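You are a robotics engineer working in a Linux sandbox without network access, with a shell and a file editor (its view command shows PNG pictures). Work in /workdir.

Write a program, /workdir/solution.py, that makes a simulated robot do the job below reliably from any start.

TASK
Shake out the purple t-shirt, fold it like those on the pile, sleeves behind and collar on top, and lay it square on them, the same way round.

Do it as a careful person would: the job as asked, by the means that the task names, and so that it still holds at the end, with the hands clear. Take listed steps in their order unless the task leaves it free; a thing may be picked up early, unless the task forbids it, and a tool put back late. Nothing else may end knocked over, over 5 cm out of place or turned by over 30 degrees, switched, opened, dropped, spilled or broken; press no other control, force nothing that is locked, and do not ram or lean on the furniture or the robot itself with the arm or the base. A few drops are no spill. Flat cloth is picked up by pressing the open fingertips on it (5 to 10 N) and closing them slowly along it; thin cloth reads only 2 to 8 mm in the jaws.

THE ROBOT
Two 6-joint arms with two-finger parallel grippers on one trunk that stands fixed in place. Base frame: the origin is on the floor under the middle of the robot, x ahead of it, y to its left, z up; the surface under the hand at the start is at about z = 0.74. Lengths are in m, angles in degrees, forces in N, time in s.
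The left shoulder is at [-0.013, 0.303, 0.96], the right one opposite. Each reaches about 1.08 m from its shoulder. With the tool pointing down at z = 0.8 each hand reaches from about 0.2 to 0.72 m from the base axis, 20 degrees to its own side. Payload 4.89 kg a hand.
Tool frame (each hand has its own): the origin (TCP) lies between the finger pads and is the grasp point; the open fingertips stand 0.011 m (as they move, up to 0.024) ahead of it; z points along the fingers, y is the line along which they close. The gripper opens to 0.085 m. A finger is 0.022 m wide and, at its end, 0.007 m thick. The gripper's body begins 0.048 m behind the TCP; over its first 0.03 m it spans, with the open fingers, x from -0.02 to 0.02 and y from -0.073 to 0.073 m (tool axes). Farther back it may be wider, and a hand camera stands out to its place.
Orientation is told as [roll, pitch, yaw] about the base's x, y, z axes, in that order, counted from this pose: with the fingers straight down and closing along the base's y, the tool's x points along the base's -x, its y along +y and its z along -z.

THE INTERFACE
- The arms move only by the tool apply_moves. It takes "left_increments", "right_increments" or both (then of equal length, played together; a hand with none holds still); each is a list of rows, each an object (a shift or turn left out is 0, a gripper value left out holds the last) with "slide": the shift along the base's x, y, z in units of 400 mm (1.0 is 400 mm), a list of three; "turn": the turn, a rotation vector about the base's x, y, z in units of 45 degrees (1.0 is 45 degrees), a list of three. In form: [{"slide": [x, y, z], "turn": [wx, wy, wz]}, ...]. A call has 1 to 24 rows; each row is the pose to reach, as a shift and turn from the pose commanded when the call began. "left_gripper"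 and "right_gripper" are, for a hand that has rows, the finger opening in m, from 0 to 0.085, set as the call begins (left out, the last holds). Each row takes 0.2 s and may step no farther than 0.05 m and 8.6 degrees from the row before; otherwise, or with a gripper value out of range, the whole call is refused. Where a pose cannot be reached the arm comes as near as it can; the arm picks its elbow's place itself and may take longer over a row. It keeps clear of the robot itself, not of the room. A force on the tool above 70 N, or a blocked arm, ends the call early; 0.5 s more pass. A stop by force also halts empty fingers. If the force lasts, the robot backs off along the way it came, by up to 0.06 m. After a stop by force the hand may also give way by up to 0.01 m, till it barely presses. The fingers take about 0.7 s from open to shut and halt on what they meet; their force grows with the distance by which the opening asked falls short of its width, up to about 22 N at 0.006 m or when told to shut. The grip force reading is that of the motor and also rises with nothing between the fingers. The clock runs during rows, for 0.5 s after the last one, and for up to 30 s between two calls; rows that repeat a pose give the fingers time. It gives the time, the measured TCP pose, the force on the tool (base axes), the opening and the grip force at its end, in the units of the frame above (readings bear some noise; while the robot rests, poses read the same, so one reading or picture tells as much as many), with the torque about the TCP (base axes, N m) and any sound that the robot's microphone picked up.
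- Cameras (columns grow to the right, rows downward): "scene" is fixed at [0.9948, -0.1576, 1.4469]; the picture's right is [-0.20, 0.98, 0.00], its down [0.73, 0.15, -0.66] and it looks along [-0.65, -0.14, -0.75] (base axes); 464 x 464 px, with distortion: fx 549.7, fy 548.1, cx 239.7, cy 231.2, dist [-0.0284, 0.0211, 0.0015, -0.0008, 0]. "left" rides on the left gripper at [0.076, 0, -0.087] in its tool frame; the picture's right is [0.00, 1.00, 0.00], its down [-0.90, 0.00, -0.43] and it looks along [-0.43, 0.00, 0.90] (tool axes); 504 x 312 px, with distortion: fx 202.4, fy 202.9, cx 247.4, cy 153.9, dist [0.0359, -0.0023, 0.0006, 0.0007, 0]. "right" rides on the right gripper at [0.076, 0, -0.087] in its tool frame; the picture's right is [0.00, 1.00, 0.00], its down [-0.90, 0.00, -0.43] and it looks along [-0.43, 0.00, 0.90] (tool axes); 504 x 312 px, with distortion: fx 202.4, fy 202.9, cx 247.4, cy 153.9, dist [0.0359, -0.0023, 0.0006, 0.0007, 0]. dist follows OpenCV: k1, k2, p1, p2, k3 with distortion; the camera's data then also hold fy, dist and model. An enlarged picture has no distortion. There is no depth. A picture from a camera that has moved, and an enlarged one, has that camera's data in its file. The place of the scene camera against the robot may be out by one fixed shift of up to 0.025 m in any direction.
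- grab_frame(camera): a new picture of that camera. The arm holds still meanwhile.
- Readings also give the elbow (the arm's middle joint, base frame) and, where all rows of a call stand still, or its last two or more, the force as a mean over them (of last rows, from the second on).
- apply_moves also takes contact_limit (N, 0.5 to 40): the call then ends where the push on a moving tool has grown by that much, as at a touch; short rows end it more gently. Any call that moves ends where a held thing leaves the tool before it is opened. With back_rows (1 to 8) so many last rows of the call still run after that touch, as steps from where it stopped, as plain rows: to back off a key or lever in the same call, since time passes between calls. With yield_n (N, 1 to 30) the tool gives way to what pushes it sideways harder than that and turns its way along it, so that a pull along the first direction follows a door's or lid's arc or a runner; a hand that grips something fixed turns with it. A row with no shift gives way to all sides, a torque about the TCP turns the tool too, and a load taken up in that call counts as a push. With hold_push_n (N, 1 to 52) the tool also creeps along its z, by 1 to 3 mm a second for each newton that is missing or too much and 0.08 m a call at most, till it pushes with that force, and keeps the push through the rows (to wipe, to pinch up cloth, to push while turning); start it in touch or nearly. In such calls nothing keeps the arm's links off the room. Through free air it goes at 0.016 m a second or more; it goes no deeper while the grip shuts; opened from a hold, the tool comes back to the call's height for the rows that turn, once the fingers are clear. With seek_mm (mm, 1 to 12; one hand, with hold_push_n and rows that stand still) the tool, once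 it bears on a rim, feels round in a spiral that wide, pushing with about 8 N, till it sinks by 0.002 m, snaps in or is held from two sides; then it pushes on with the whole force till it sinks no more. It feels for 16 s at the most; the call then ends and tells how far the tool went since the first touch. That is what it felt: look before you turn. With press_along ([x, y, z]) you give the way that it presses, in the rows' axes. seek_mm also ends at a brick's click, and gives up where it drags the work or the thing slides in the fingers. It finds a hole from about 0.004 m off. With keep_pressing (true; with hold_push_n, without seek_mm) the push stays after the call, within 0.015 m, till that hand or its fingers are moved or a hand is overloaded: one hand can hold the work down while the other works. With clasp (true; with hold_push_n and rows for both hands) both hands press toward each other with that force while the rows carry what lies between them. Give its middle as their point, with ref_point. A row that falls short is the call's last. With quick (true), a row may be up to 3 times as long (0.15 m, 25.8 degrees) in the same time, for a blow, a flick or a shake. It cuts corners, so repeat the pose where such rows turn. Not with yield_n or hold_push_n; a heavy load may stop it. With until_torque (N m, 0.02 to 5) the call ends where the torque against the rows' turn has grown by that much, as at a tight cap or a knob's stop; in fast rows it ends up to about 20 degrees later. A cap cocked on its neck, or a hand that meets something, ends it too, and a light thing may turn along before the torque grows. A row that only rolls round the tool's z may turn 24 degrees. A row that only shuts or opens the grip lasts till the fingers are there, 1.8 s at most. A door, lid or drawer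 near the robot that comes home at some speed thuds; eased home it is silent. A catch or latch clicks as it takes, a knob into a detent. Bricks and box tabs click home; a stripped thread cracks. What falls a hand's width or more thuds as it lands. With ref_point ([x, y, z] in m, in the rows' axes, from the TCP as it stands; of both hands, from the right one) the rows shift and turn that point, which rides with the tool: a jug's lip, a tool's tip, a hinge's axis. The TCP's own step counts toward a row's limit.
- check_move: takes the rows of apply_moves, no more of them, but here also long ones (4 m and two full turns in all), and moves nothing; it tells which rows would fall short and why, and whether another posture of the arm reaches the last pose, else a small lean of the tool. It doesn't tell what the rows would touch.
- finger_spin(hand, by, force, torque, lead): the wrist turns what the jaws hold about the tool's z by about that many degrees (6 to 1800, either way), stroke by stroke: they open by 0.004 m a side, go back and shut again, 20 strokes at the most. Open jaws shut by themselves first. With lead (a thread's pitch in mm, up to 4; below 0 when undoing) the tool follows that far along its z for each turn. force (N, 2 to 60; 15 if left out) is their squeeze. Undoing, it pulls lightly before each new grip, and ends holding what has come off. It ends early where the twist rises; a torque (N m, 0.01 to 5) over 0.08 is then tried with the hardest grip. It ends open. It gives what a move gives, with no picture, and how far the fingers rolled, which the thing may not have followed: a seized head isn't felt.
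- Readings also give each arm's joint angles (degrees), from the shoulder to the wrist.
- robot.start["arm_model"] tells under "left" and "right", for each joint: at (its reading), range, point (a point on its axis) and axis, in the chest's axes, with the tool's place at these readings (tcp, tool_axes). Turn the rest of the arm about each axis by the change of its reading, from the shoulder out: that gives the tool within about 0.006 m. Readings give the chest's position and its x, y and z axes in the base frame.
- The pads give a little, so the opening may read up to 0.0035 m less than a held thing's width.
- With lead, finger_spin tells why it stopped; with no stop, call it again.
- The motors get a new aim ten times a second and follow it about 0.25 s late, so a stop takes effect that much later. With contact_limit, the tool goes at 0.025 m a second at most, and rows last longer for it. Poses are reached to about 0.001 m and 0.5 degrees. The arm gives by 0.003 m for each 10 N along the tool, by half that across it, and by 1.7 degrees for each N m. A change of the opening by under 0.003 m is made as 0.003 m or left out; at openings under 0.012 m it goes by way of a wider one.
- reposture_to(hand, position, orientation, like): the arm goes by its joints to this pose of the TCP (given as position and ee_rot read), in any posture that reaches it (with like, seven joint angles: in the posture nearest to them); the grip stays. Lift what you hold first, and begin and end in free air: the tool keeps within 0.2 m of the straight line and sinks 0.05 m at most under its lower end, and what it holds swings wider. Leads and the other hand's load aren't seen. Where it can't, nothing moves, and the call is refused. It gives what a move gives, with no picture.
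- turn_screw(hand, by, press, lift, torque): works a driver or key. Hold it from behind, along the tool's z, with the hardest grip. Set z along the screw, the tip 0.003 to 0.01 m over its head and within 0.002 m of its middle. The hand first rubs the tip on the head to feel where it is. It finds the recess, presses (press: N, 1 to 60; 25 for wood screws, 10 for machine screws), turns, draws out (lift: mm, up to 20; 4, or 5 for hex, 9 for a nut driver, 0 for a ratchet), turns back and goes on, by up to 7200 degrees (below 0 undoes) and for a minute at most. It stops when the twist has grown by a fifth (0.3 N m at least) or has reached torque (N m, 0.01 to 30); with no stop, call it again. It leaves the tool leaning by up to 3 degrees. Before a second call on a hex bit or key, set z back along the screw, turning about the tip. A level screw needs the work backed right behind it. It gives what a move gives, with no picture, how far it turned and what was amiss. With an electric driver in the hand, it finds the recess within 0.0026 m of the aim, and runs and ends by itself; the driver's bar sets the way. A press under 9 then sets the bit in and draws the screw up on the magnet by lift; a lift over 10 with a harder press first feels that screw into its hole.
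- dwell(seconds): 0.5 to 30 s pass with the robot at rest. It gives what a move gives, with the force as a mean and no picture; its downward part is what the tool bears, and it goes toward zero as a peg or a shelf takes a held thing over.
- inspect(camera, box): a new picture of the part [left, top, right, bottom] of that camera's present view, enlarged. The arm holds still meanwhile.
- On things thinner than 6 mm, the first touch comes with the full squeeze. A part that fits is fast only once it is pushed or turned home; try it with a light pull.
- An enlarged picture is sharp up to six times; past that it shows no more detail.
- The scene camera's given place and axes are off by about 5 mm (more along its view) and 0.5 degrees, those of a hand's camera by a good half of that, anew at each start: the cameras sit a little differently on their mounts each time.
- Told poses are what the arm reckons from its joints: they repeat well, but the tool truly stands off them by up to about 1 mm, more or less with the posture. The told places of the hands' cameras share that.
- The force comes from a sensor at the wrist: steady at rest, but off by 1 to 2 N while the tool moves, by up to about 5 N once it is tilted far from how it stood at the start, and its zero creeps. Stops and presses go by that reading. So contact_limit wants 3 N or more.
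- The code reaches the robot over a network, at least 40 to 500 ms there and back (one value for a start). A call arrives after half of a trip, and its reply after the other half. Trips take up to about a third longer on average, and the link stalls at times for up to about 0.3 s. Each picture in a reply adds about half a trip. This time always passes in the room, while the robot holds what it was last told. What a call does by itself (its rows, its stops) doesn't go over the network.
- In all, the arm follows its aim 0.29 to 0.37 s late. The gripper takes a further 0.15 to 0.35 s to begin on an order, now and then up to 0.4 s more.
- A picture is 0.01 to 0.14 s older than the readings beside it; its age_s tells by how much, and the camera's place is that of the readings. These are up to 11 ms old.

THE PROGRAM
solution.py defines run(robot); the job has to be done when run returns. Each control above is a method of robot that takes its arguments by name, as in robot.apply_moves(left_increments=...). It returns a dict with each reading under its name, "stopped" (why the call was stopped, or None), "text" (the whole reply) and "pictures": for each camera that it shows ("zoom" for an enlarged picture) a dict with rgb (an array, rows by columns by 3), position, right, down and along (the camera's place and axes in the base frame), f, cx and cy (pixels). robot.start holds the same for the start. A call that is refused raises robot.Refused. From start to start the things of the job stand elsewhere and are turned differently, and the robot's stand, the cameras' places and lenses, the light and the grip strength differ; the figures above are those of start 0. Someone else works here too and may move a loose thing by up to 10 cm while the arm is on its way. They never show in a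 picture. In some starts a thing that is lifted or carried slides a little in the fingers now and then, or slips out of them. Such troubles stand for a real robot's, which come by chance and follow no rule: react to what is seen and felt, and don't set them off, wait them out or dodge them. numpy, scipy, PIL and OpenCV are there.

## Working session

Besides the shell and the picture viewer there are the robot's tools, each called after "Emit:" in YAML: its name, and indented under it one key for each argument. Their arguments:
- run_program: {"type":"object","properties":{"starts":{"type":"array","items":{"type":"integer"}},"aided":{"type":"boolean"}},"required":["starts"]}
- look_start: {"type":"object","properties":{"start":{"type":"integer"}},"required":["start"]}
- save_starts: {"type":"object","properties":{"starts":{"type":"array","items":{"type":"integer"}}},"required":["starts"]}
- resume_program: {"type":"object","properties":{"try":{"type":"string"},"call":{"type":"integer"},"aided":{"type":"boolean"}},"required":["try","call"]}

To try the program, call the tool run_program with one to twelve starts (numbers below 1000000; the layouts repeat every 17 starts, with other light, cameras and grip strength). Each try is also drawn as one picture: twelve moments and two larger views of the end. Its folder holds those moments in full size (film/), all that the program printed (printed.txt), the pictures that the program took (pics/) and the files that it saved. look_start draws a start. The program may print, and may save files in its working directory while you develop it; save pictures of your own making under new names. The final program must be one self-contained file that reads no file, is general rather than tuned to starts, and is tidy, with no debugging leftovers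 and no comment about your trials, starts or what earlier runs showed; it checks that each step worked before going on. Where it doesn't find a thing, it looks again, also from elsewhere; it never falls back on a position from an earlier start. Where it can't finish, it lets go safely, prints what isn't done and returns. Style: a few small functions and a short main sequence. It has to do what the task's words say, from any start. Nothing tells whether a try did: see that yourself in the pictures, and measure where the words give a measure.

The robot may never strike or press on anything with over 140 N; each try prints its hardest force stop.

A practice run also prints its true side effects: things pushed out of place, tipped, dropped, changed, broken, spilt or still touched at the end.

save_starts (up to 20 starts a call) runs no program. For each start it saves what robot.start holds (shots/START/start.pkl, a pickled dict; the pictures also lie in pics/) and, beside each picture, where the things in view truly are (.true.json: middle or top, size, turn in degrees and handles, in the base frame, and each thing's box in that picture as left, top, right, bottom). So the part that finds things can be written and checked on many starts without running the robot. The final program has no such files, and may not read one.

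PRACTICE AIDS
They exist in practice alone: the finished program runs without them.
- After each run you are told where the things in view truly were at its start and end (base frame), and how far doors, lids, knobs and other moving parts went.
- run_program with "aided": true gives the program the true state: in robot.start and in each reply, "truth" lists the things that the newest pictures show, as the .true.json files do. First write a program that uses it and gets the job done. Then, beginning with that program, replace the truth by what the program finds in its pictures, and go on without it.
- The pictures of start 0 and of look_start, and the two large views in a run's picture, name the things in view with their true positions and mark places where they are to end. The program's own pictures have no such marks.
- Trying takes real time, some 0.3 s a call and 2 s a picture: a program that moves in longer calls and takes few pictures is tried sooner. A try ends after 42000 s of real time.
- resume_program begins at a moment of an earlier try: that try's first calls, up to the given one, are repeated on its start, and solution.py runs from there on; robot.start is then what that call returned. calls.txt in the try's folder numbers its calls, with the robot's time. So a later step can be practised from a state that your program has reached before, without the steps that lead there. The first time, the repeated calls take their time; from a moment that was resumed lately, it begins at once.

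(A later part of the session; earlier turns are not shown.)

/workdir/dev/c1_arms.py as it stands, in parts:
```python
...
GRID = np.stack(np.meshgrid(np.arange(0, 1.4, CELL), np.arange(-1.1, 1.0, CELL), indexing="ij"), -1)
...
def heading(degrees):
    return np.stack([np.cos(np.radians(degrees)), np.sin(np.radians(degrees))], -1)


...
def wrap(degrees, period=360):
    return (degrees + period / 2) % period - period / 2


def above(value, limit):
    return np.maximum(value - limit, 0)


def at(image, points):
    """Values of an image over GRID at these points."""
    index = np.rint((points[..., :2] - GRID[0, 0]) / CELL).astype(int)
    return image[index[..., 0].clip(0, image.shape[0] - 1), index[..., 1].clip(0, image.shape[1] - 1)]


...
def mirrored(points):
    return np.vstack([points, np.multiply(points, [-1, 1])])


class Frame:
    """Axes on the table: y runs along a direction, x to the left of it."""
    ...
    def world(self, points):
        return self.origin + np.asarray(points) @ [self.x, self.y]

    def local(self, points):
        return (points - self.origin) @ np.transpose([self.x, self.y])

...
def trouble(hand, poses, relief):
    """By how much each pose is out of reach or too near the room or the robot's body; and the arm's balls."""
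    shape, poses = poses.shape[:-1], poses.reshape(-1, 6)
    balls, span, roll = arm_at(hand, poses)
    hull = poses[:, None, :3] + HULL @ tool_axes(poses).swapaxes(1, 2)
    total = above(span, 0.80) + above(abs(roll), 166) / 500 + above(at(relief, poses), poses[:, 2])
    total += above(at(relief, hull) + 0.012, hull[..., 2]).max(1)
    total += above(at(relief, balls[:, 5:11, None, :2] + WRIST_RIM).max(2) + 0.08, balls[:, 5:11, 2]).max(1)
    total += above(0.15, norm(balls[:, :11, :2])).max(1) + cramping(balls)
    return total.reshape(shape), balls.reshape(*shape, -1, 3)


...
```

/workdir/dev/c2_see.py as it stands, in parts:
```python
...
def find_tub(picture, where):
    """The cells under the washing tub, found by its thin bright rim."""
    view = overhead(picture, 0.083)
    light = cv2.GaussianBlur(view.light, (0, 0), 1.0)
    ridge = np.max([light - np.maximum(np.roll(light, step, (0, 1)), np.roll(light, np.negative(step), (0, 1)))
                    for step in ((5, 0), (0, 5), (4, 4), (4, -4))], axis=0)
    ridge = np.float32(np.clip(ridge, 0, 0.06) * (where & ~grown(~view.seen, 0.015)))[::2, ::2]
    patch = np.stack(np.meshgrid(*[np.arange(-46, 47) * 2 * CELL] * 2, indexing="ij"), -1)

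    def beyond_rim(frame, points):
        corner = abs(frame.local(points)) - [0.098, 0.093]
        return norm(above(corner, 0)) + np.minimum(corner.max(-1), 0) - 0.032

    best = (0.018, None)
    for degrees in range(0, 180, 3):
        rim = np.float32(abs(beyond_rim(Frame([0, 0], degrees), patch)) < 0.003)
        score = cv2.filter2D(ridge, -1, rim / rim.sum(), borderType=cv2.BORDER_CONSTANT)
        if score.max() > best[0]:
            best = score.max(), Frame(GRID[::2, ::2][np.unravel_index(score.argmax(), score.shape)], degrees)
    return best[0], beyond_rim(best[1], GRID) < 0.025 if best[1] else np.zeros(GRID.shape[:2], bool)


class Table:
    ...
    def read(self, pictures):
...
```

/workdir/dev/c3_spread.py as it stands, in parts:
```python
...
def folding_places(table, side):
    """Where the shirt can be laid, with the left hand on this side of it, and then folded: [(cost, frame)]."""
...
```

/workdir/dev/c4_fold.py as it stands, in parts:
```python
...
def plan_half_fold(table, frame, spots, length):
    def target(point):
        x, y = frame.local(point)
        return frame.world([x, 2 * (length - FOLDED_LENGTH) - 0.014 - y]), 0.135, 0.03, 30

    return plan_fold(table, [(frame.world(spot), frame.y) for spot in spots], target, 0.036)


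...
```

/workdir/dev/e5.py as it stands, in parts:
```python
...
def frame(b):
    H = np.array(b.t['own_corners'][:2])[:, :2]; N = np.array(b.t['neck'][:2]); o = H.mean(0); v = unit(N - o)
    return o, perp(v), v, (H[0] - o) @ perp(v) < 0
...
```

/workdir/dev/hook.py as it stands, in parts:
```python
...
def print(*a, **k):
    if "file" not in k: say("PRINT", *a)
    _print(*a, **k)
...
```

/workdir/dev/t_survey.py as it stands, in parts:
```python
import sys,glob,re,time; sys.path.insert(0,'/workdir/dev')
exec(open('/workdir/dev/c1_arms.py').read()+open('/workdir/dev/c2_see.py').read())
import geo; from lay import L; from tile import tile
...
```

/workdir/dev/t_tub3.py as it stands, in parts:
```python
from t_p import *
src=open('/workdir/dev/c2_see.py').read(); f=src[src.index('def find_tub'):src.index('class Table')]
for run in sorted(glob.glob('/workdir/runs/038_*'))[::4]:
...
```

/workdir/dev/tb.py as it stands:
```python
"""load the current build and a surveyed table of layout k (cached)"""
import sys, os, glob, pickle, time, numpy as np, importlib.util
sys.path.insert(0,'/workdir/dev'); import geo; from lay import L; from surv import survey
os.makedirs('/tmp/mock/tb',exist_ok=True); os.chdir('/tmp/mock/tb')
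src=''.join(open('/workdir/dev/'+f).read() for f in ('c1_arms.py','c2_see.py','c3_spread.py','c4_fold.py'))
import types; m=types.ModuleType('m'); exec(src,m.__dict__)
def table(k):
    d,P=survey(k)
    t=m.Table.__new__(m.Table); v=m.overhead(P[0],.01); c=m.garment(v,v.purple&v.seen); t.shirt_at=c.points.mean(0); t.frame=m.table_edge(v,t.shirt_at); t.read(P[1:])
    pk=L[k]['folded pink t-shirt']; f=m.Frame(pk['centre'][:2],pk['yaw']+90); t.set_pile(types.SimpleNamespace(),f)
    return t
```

View /workdir/v/a.png

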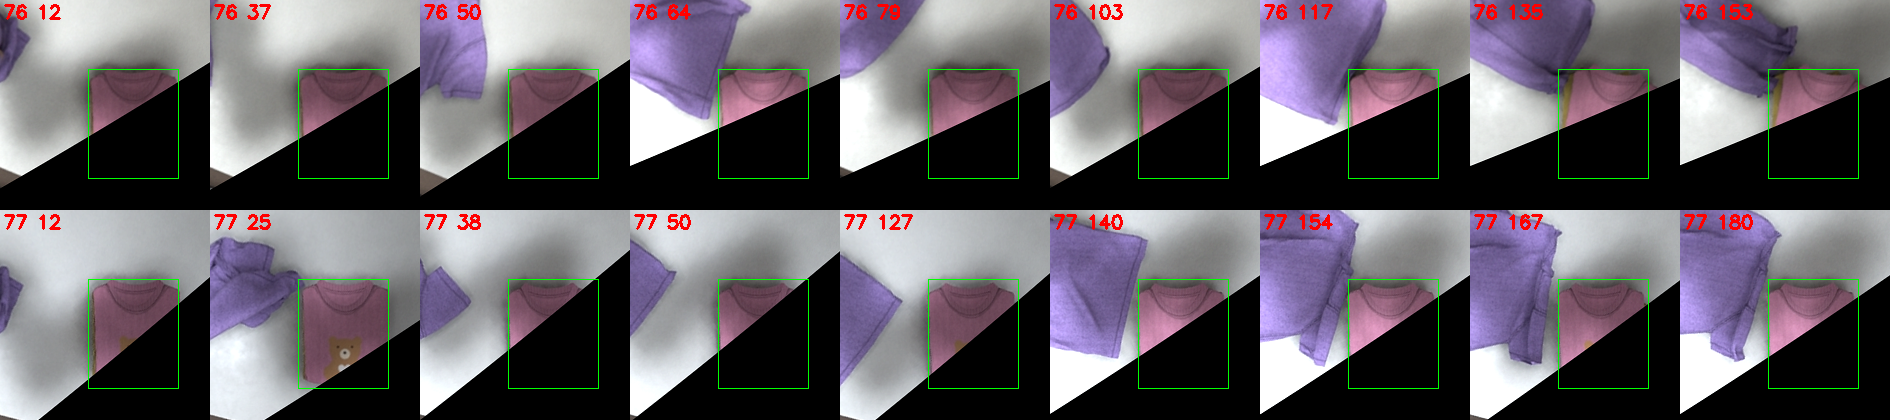

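```bash
cd /workdir; mkdir -p keep/dev_038; cp dev/c[1-4]_*.py keep/dev_038/; python3 - <<'E'
def sub(f,a,b):
    s=open(f).read(); assert s.count(a)==1,(f,a,s.count(a)); open(f,'w').write(s.replace(a,b))
c1,c2='dev/c1_arms.py','dev/c2_see.py'
sub(c2,"[0.098, 0.093]","[0.106, 0.100]")
sub(c2,"beyond_rim(best[1], GRID) < 0.025","beyond_rim(best[1], GRID) < 0.015")
sub(c1,"""    total = above(span, 0.80) + above(abs(roll), 166) / 500 + above(at(relief, poses), poses[:, 2])
""","""    fingers = poses[:, None, :2] + np.array([[-0.02], [0], [0.02]]) * heading(poses[:, 5:] + 90)
    total = above(span, 0.80) + above(abs(roll), 166) / 500 + above(at(relief, fingers).max(1), poses[:, 2])
""")
E
cat > dev/t_cmp.py <<'E'
import tb
from tb import *
if sys.argv[1]=='old': exec(''.join(open('/workdir/keep/dev_038/'+f).read() for f in ('c1_arms.py','c2_see.py','c3_spread.py','c4_fold.py')),m.__dict__)
for k in map(int,sys.argv[2:]):
    t=table(k)
    for side in (1,-1):
        P=m.folding_places(t,side); o=[]
        for c,f in P[:3]:
            ok=[m.plan_half_fold(t,m.Frame(f.world(d),f.angle),m.mirrored([[0.071,dep]]),m.LENGTH) is not None for dep in (.012,.03) for d in m.mirrored([[0.015,0],[0.015,-0.03]])]
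            o.append(f"{c:4.0f} {(100*t.frame.local(f.origin)).round().astype(int).tolist()} {m.wrap(f.angle-t.frame.angle):.0f} "+''.join('x.'[b] for b in ok))
        print(k,'%+d'%side,sys.argv[1],' | '.join(o),flush=True)
E
cd dev; export OMP_NUM_THREADS=1; (timeout 570 python3 t_cmp.py old 0 2 4 6 8 9 11 12 13 14 16 > /tmp/c1.txt 2>&1 & timeout 570 python3 t_cmp.py new 0 2 4 6 8 9 11 12 13 14 16 > /tmp/c2.txt 2>&1; wait); cat /tmp/c1.txt /tmp/c2.txt | sort -s -k1,1n -k2,2
```

```text
0 +1 old  231 [-26, 22] 80 ........ |  263 [-27, 25] 90 ........ |  276 [-24, 25] 90 ........
0 +1 new  300 [-27, 23] 80 ........ |  381 [-27, 25] 90 ...x.... |  430 [-24, 25] 90 x.......
0 -1 old  331 [14, 29] -100 ........ |  336 [12, 29] -100 ........ |  364 [15, 26] -90 ........
0 -1 new  381 [14, 25] -90 ........ |  382 [12, 29] -100 ........ |  451 [14, 18] -80 ........
2 +1 old  302 [-22, 29] 90 ........ |  308 [-25, 29] 90 ........ |  360 [-22, 29] 100 ........
2 +1 new  297 [-25, 27] 80 .....x.. |  333 [-25, 29] 90 ........ |  494 [-22, 29] 100 ..x.....
2 -1 old  353 [16, 22] -80 ........ |  381 [18, 22] -80 ........ |  417 [18, 26] -90 ........
2 -1 new  366 [17, 21] -80 ........ |  377 [15, 21] -80 ........ |  407 [16, 26] -90 ........
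4 +1 old  496 [-19, 22] 90 ........ |  576 [-22, 21] 80 .x.x...x |  596 [-22, 22] 90 .x......
4 +1 new  744 [-22, 22] 90 xx...... |  759 [-19, 22] 90 x.x.x... |  828 [-24, 20] 80 xxx..xx.
4 -1 old  381 [18, 24] -90 ........ |  409 [20, 24] -90 ........ |  565 [18, 28] -100 ........
4 -1 new  435 [18, 24] -90 ........ |  562 [20, 24] -90 .x...... |  562 [18, 17] -80 ........
6 +1 old  163 [-24, 30] 90 ........ |  176 [-24, 27] 80 ........ |  207 [-21, 23] 70 ........
6 +1 new  204 [-25, 31] 80 ........ |  207 [-25, 33] 90 ........ |  238 [-22, 33] 90 ........
6 -1 old  295 [18, 21] -80 .....x.. |  296 [16, 26] -90 ........ |  296 [16, 22] -80 ........
6 -1 new  308 [14, 37] -100 ........ |  324 [11, 37] -100 ........ |  326 [15, 25] -90 ........
8 +1 old  311 [-26, 19] 70 ........ |  328 [-24, 23] 80 ........ |  370 [-24, 30] 90 ........
8 +1 new  283 [-24, 21] 80 ....x..x |  363 [-24, 30] 90 .......x |  436 [-24, 18] 70 ....x...
8 -1 old  587 [16, 22] -90 ........ |  638 [14, 30] -110 ........ |  673 [15, 32] -100 .x.x....
8 -1 new  379 [16, 24] -90 ........ |  490 [19, 24] -90 ...x.... |  591 [16, 33] -100 .x......
9 +1 old  281 [-22, 27] 90 ........ |  300 [-19, 27] 90 ........ |  375 [-19, 29] 100 ........
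9 +1 new  355 [-21, 28] 100 ........ |  416 [-19, 25] 90 .x...... |  513 [-22, 25] 90 xx...x..
9 -1 old  359 [19, 30] -90 ........ |  376 [19, 21] -80 ........ |  427 [19, 29] -100 ........
9 -1 new  344 [19, 30] -90 ........ |  344 [21, 30] -90 ........ |  357 [19, 29] -100 ........
11 +1 old  206 [-26, 24] 80 ........ |  236 [-22, 18] 70 ........ |  249 [-23, 24] 80 ........
11 +1 new  306 [-25, 28] 90 ........ |  387 [-27, 25] 80 .x...... |  400 [-24, 25] 80 x.......
11 -1 old  302 [16, 22] -80 ........ |  305 [15, 26] -90 ........ |  307 [14, 23] -80 ........
11 -1 new  377 [14, 23] -80 ........ |  457 [14, 27] -90 .x...... |  486 [16, 27] -90 ...x....
12 +1 old  257 [-23, 30] 100 ........ |  289 [-21, 30] 100 ........ |  353 [-25, 25] 90 x....x..
12 +1 new  225 [-25, 27] 90 ........ |  275 [-23, 30] 100 ........ |  348 [-25, 25] 80 x....x..
12 -1 old  399 [17, 23] -90 ........ |  409 [18, 22] -80 .....x.. |  442 [16, 23] -80 .x......
12 -1 new  354 [15, 22] -80 ........ |  387 [13, 32] -110 ........ |  409 [16, 24] -90 ........
13 +1 old  332 [-23, 27] 90 ........ |  441 [-24, 22] 80 ....x... |  553 [-21, 29] 100 x.......
13 +1 new  423 [-24, 22] 80 ....x... |  450 [-23, 27] 90 ..x..... |  592 [-23, 18] 70 x...xxx.
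13 -1 old  459 [16, 27] -90 ........ |  470 [16, 21] -80 ........ |  640 [19, 21] -80 .x.x...x
13 -1 new  443 [16, 27] -90 ........ |  578 [17, 20] -80 ...x.... |  599 [15, 33] -100 .x...x.x
14 +1 old  221 [-22, 28] 90 ........ |  253 [-20, 28] 90 ........ |  297 [-18, 20] 70 ........
14 +1 new  232 [-22, 26] 80 ........ |  290 [-24, 29] 90 ........ |  427 [-21, 29] 90 x.......
14 -1 old  332 [17, 21] -80 ........ |  358 [19, 20] -80 ........ |  371 [17, 25] -90 ........
14 -1 new  398 [17, 23] -80 ........ |  423 [17, 25] -90 ........ |  446 [13, 33] -110 ........
16 +1 old  132 [-21, 26] 90 ........ |  141 [-21, 30] 100 ........ |  176 [-19, 26] 90 ........
16 +1 new  135 [-21, 26] 90 ........ |  145 [-21, 30] 100 ........ |  182 [-19, 26] 90 ........
16 -1 old  207 [19, 25] -90 ........ |  222 [17, 34] -100 ........ |  229 [22, 25] -90 ........
16 -1 new  208 [18, 26] -90 ........ |  235 [19, 21] -80 ........ |  249 [17, 29] -100 ........
```

```bash
cd /workdir/dev; sed -i 's/np.array(\[\[-0.02\], \[0\], \[0.02\]\])/np.array([[-0.012], [0.012]])/' c1_arms.py; export OMP_NUM_THREADS=1; (timeout 570 python3 t_cmp.py n12 4 9 11 > /tmp/c1.txt 2>&1 & timeout 570 python3 t_cmp.py n12 0 13 2 > /tmp/c2.txt 2>&1; wait); cat /tmp/c1.txt /tmp/c2.txt | sort -s -k1,1n -k2,2
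```

```text
0 +1 n12  289 [-27, 23] 80 ........ |  289 [-27, 25] 90 ........ |  301 [-24, 25] 90 ........
0 -1 n12  372 [12, 29] -100 ........ |  376 [14, 25] -90 ........ |  446 [14, 18] -80 ........
2 +1 n12  286 [-25, 27] 80 .....x.. |  333 [-25, 29] 90 ........ |  461 [-22, 29] 90 x.......
2 -1 n12  366 [17, 21] -80 ........ |  377 [15, 21] -80 ........ |  407 [16, 26] -90 ........
4 +1 n12  596 [-22, 21] 80 .x.x...x |  612 [-22, 22] 90 .x...... |  759 [-19, 22] 90 x.x.x...
4 -1 n12  431 [18, 24] -90 ........ |  504 [20, 24] -90 ........ |  556 [18, 17] -80 ........
9 +1 n12  355 [-21, 28] 100 ........ |  406 [-19, 25] 90 .x...... |  513 [-22, 25] 90 xx...x..
9 -1 n12  339 [19, 30] -90 ........ |  344 [21, 30] -90 ........ |  357 [19, 29] -100 ........
11 +1 n12  275 [-24, 25] 80 ........ |  306 [-25, 28] 90 ........ |  387 [-27, 25] 80 .x......
11 -1 n12  372 [14, 23] -80 ........ |  452 [14, 27] -90 .x...... |  486 [16, 27] -90 ...x....
13 +1 n12  318 [-23, 27] 90 ........ |  423 [-24, 22] 80 ....x... |  532 [-21, 29] 100 x...x...
13 -1 n12  438 [16, 27] -90 ........ |  544 [19, 27] -90 .x...x.. |  568 [17, 20] -80 ...x....
```

```bash
cd /workdir; sed -n '/fold_in_half/,/lay_on_pile/p' runs/038_start43/log.txt | cut -c1-230; sed -n '/lay_on_pile/,/PRINT/p' runs/038_start70/log.txt | cut -c1-260; cd dev; python3 t_seq.py 038 42.1 43.1 65.1 72.1
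```

```text
 291.1 fold_in_half call 103
 291.1   strip [0.52, -0.527] 41.4 [[-0.088, 0.084], [-0.082, 0.085], [-0.082, 0.081], [-0.075, 0.077], [-0.078, 0.075]]
 291.1   plan [[0.485, -0.471], [0.571, -0.574]] (65, []) cpu 0.7
 291.1       left closing 21 askew -20 from [0.485, -0.471, 0.0, -8.223, 20.944, -68.565] to [0.782, -0.216, 0.034, 9.98, 36.148, -28.565] leans [22, 24, 24, 27, 27, 27, 38]
 291.1       right closing 41 askew 0 from [0.571, -0.574, 0.042, 4.963, -5.623, 131.435] to [0.869, -0.311, 0.034, 11.905, 20.513, 131.435] leans [8, 0, 7, 15, 15, 22, 24]
 291.1    route 7 tight 0.031 cost 46
 307.1   pinch False ('left', 0.0045, [0.015, 0.005, 0.006], [-1.3, -0.3, 7.2]) ('right', 0.0, [0.013, 0.012, -0.009], [0.0, 0.7, 0.7])
 307.1   release ('left', 0.0045, [-0.282, -0.249, -0.028]) ('right', 0.0, [-0.285, -0.251, -0.001])
 311.1    route 7 tight 0.035 cost 49
 319.5   see purple 11 call 114 [0.666, -0.392] area 0.0656 emblem 0 whole True
 319.5   strip [0.519, -0.528] 42.2 [[-0.088, 0.081], [-0.08, 0.087], [-0.078, 0.085], [-0.074, 0.079], [-0.079, 0.075]]
 319.5   plan [[0.492, -0.466], [0.578, -0.569]] (56, []) cpu 1.6
 319.5       left closing 42 askew 0 from [0.492, -0.466, 0.0, -15.116, 16.666, -47.791] to [0.751, -0.232, 0.034, 6.588, 26.227, -47.791] leans [22, 17, 17, 21, 27, 27, 27]
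 319.5       right closing 42 askew 0 from [0.578, -0.569, 0.042, 5.039, -5.555, 132.209] to [0.844, -0.327, 0.034, 16.666, 15.116, 132.209] leans [8, 8, 8, 11, 15, 15, 22]
 319.5    route 7 tight 0.039 cost 60
 336.6   pinch False ('left', 0.0358, [0.0, -0.001, 0.006], [2.1, 0.5, 7.5]) ('right', 0.0365, [0.0, 0.0, -0.01], [0.2, 1.4, 2.9])
 336.6   release ('left', 0.0358, [-0.258, -0.235, -0.028]) ('right', 0.0365, [-0.266, -0.241, -0.002])
 339.1    route 7 tight 0.039 cost 54
 346.8   see purple 12 call 126 [0.666, -0.392] area 0.0657 emblem 0 whole True
 346.8   strip [0.518, -0.528] 42.1 [[-0.09, 0.082], [-0.08, 0.086], [-0.078, 0.084], [-0.074, 0.078], [-0.079, 0.074]]
 346.8   plan [[0.495, -0.463], [0.582, -0.565]] (105, []) cpu 1.2
 346.8       left closing 42 askew 0 from [0.495, -0.463, 0.0, -15.097, 16.684, -47.859] to [0.747, -0.235, 0.034, 6.619, 26.219, -47.859] leans [22, 17, 17, 21, 27, 27, 27]
 346.8       right closing 82 askew 40 from [0.582, -0.565, 0.0, 22.289, -3.077, -7.859] to [0.839, -0.32, 0.034, 23.314, 4.353, -87.859] leans [22, 17, 24, 24, 30, 31, 24]
 346.8    route 7 tight 0.025 cost 42
 362.7   pinch True ('left', 0.0048, [0.013, 0.011, 0.006], [-0.7, -1.8, 9.0]) ('right', 0.0038, [0.002, 0.013, 0.008], [-1.1, -2.0, 7.2])
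 367.2   release ('left', 0.0048, [0.001, 0.001, -0.005]) ('right', 0.0032, [-0.0, 0.001, -0.004])
 371.4    route 4 tight 0.058 cost 67
 376.5   see purple 13 call 136 [0.755, -0.317] area 0.035 emblem 0 whole True
 379.2   see pink 13 call 138 [0.432, -0.601] area 0.0376 emblem 55 whole True
 379.2   rect [0.431, -0.6] -27.2 [0.178, 0.213] extent [[-0.091, -0.11], [0.093, 0.114]]
 379.2   pile [0.431, -0.6] -27.2
 379.2 lay_on_pile call 138
 423.7 lay_on_pile call 140
 423.7   rect [0.638, -0.428] -132.2 [0.162, 0.21] extent [[-0.085, -0.107], [0.083, 0.112]]
 423.7   delivery
 423.7   plan [[0.638, -0.428]] (496, [([0.389, -0.497], -42)]) cpu 6.0
 423.7       right closing -132 askew 0 from [0.739, -0.405, 0.0, 11.108, -10.081, 137.775] to [0.292, -0.49, 0.067, 5.04, 5.554, 48.005] leans [15, 15, 15, 15, 17, 17, 15, 17, 21, 21, 21, 11, 8]
 423.7       left closing -132 askew 0 from [0.651, -0.324, 0.0, -11.108, 10.081, -42.225] to [0.371, -0.4, 0.067, -7.095, 36.823, -131.995] leans [15, 15, 22, 30, 31, 38, 53, 54, 44, 38, 45, 38, 38]
 423.7 push_pile call 140
 423.7   push ('right', 4, [0.336, -0.702, 0.006, -15.0, -15.0, -41.798], [0.393, -0.638, 0.006, -15.0, -15.0, -41.798])
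 438.3   pile [0.455, -0.557] -42.0
 440.4   push ('right', 4, [0.571, -0.661, 0.006, 15.0, -15.0, -24.446], [0.485, -0.583, 0.006, 15.0, -15.0, -24.446])
 447.9   pile [0.389, -0.497] -42.0
 452.4   see pink 13 call 150 [0.391, -0.496] area 0.036 emblem 48 whole True
 452.4   rect [0.391, -0.495] -42.2 [0.176, 0.206] extent [[-0.089, -0.106], [0.095, 0.111]]
 452.4   pile [0.391, -0.495] -42.2
 452.4   plan [[0.739, -0.405], [0.651, -0.324]] (221, [([0.391, -0.495], -42)]) cpu 0.8
 452.4       right closing -132 askew 0 from [0.739, -0.405, 0.0, 11.108, -10.081, -42.225] to [0.294, -0.487, 0.067, 0.514, -10.594, -132.238] leans [15, 15, 15, 15, 17, 17, 15, 17, 21, 21, 17, 11, 11]
 452.4       left closing -132 askew 0 from [0.651, -0.324, 0.0, -22.215, 20.161, -42.225] to [0.374, -0.399, 0.067, -12.648, 41.863, -132.238] leans [30, 30, 30, 30, 31, 38, 53, 54, 48, 42, 53, 54, 44]
 452.4    route 4 tight 0.043 cost 81
 469.1   pinch True ('right', 0.0067, [-0.016, -0.018, 0.01], [2.8, 3.6, 10.3]) ('left', 0.0067, [-0.015, -0.018, 0.012], [2.4, 3.7, 13.2])
 481.8   release ('right', 0.0065, [-0.0, -0.0, 0.0]) ('left', 0.006, [0.001, -0.001, -0.0])
 485.9    route 4 tight 0.045 cost 47
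 493.7   see purple 14 call 163 [0.388, -0.498] area 0.0381 emblem 35 whole True
 493.7   rect [0.39, -0.497] -53.2 [0.178, 0.225] extent [[-0.092, -0.117], [0.098, 0.12]]
 493.7   faults {'of anothe': 0.56, 'off the p': 0.61, 'askew': 1.38, 'ragged': 0.72, 'not showi': 0.78} edges [[-0.098, -0.109], [0.092, 0.114]] pile [0.176, 0.206]
 493.7 push_pile call 163
 493.7   push ('left', 32, [0.287, -0.401, 0.009, 0.0, 37.5, -118.626], [0.373, -0.479, 0.009, 0.0, 37.5, -118.626])
 493.7    route 4 tight 0.041 cost 75
 507.8   pile [0.457, -0.555] -42.1
 509.9   push ('right', 4, [0.549, -0.466, 0.006, 15.0, 15.0, -7.839], [0.489, -0.531, 0.006, 15.0, 15.0, -7.839])
 509.9    route 4 tight 0.048 cost 61
 522.6   pile [0.415, -0.602] -42.0
 524.7 PRINT Starting over: the shirt on the pile is askew
```

View /workdir/v/a.png

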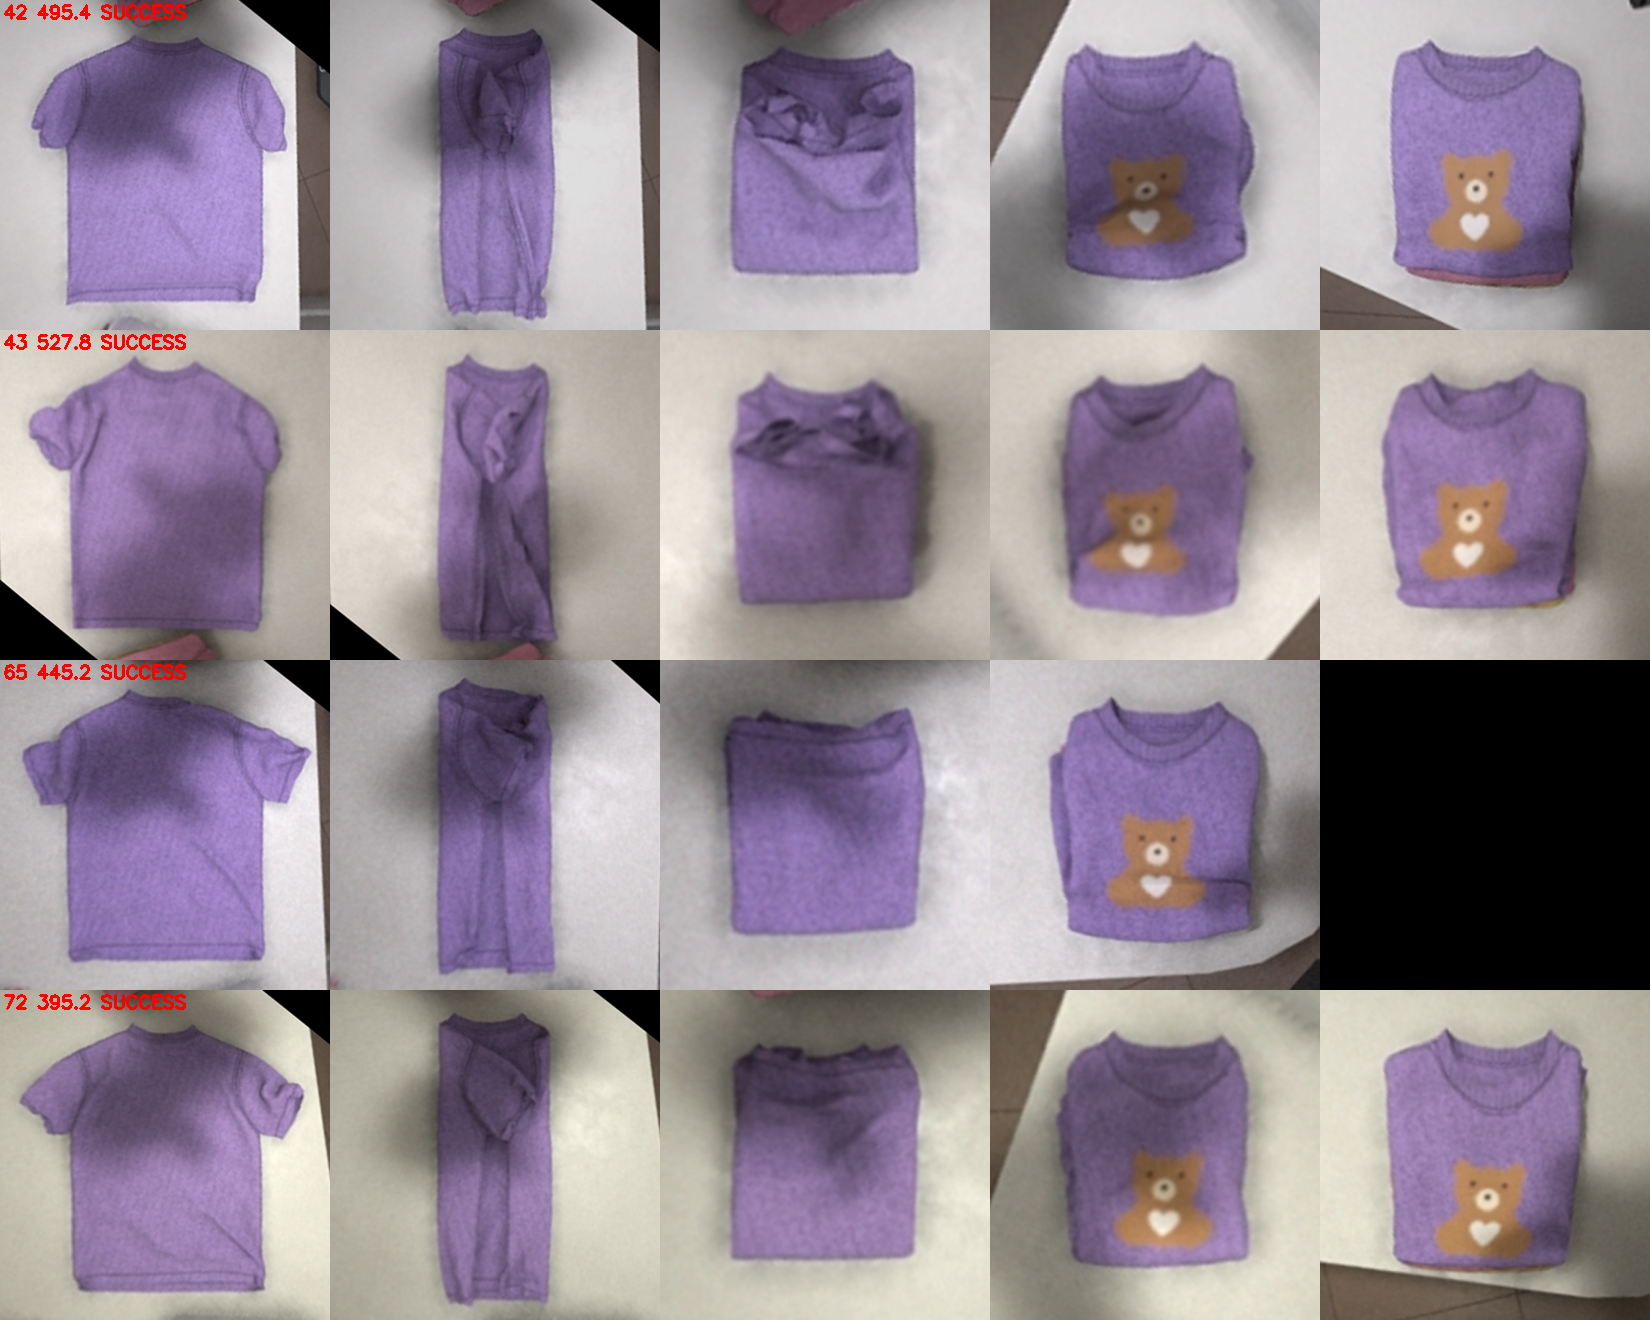

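```bash
cd /workdir; ls; ls dev keep; wc -l dev/c*.py solution.py
```

```text
__pycache__
dev
keep
pics
runs
shots
solution.py
start0
v
dev:
b.py
c1_arms.py
c2_see.py
c3_spread.py
c4_fold.py
col.py
e1.py
e2.py
e3.py
e4.py
e5.py
e6.py
e7.py
fitc.py
fitc2.py
fitc3.py
fitc4.py
geo.py
heaps.py
hook.py
lay.py
lib0.py
lib1.py
lib2.py
line.sh
mk.py
mk5.py
mkx.py
mock0.py
mock1.py
mock2.py
mocks.sh
ov.py
ov2.py
seq.py
surv.py
t_back.py
t_blk.py
t_blk2.py
t_cmp.py
t_corn.py
t_f.py
t_f2.py
t_face.py
t_flat.py
t_h2.py
t_h3.py
t_h4.py
t_half.py
t_hang.py
t_hem.py
t_map.py
t_own.py
t_p.py
t_pile.py
t_pl.py
t_place.py
t_push.py
t_reach.py
t_rel.py
t_seq.py
t_sf.py
t_side.py
t_stage.py
t_survey.py
t_sv.py
t_tub.py
t_tub2.py
t_tub3.py
t_tw.py
t_wall.py
t_why.py
t_why2.py
t_why3.py
t_why4.py
tb.py
tile.py
tops.py
vs.py
ws.py
wx.py
x1.py
x2.py
x3.py
x4.py
x5.py
x6.py
xp.py
xx.py

keep:
__pycache__
case0.txt
case16.txt
case3.txt
case6.txt
dev_025
dev_029
dev_033
dev_034
dev_035
dev_038
final_035.py
surv
   414 dev/c1_arms.py
   197 dev/c2_see.py
   264 dev/c3_spread.py
   358 dev/c4_fold.py
    11 dev/col.py
  1331 solution.py
  2575 total
```

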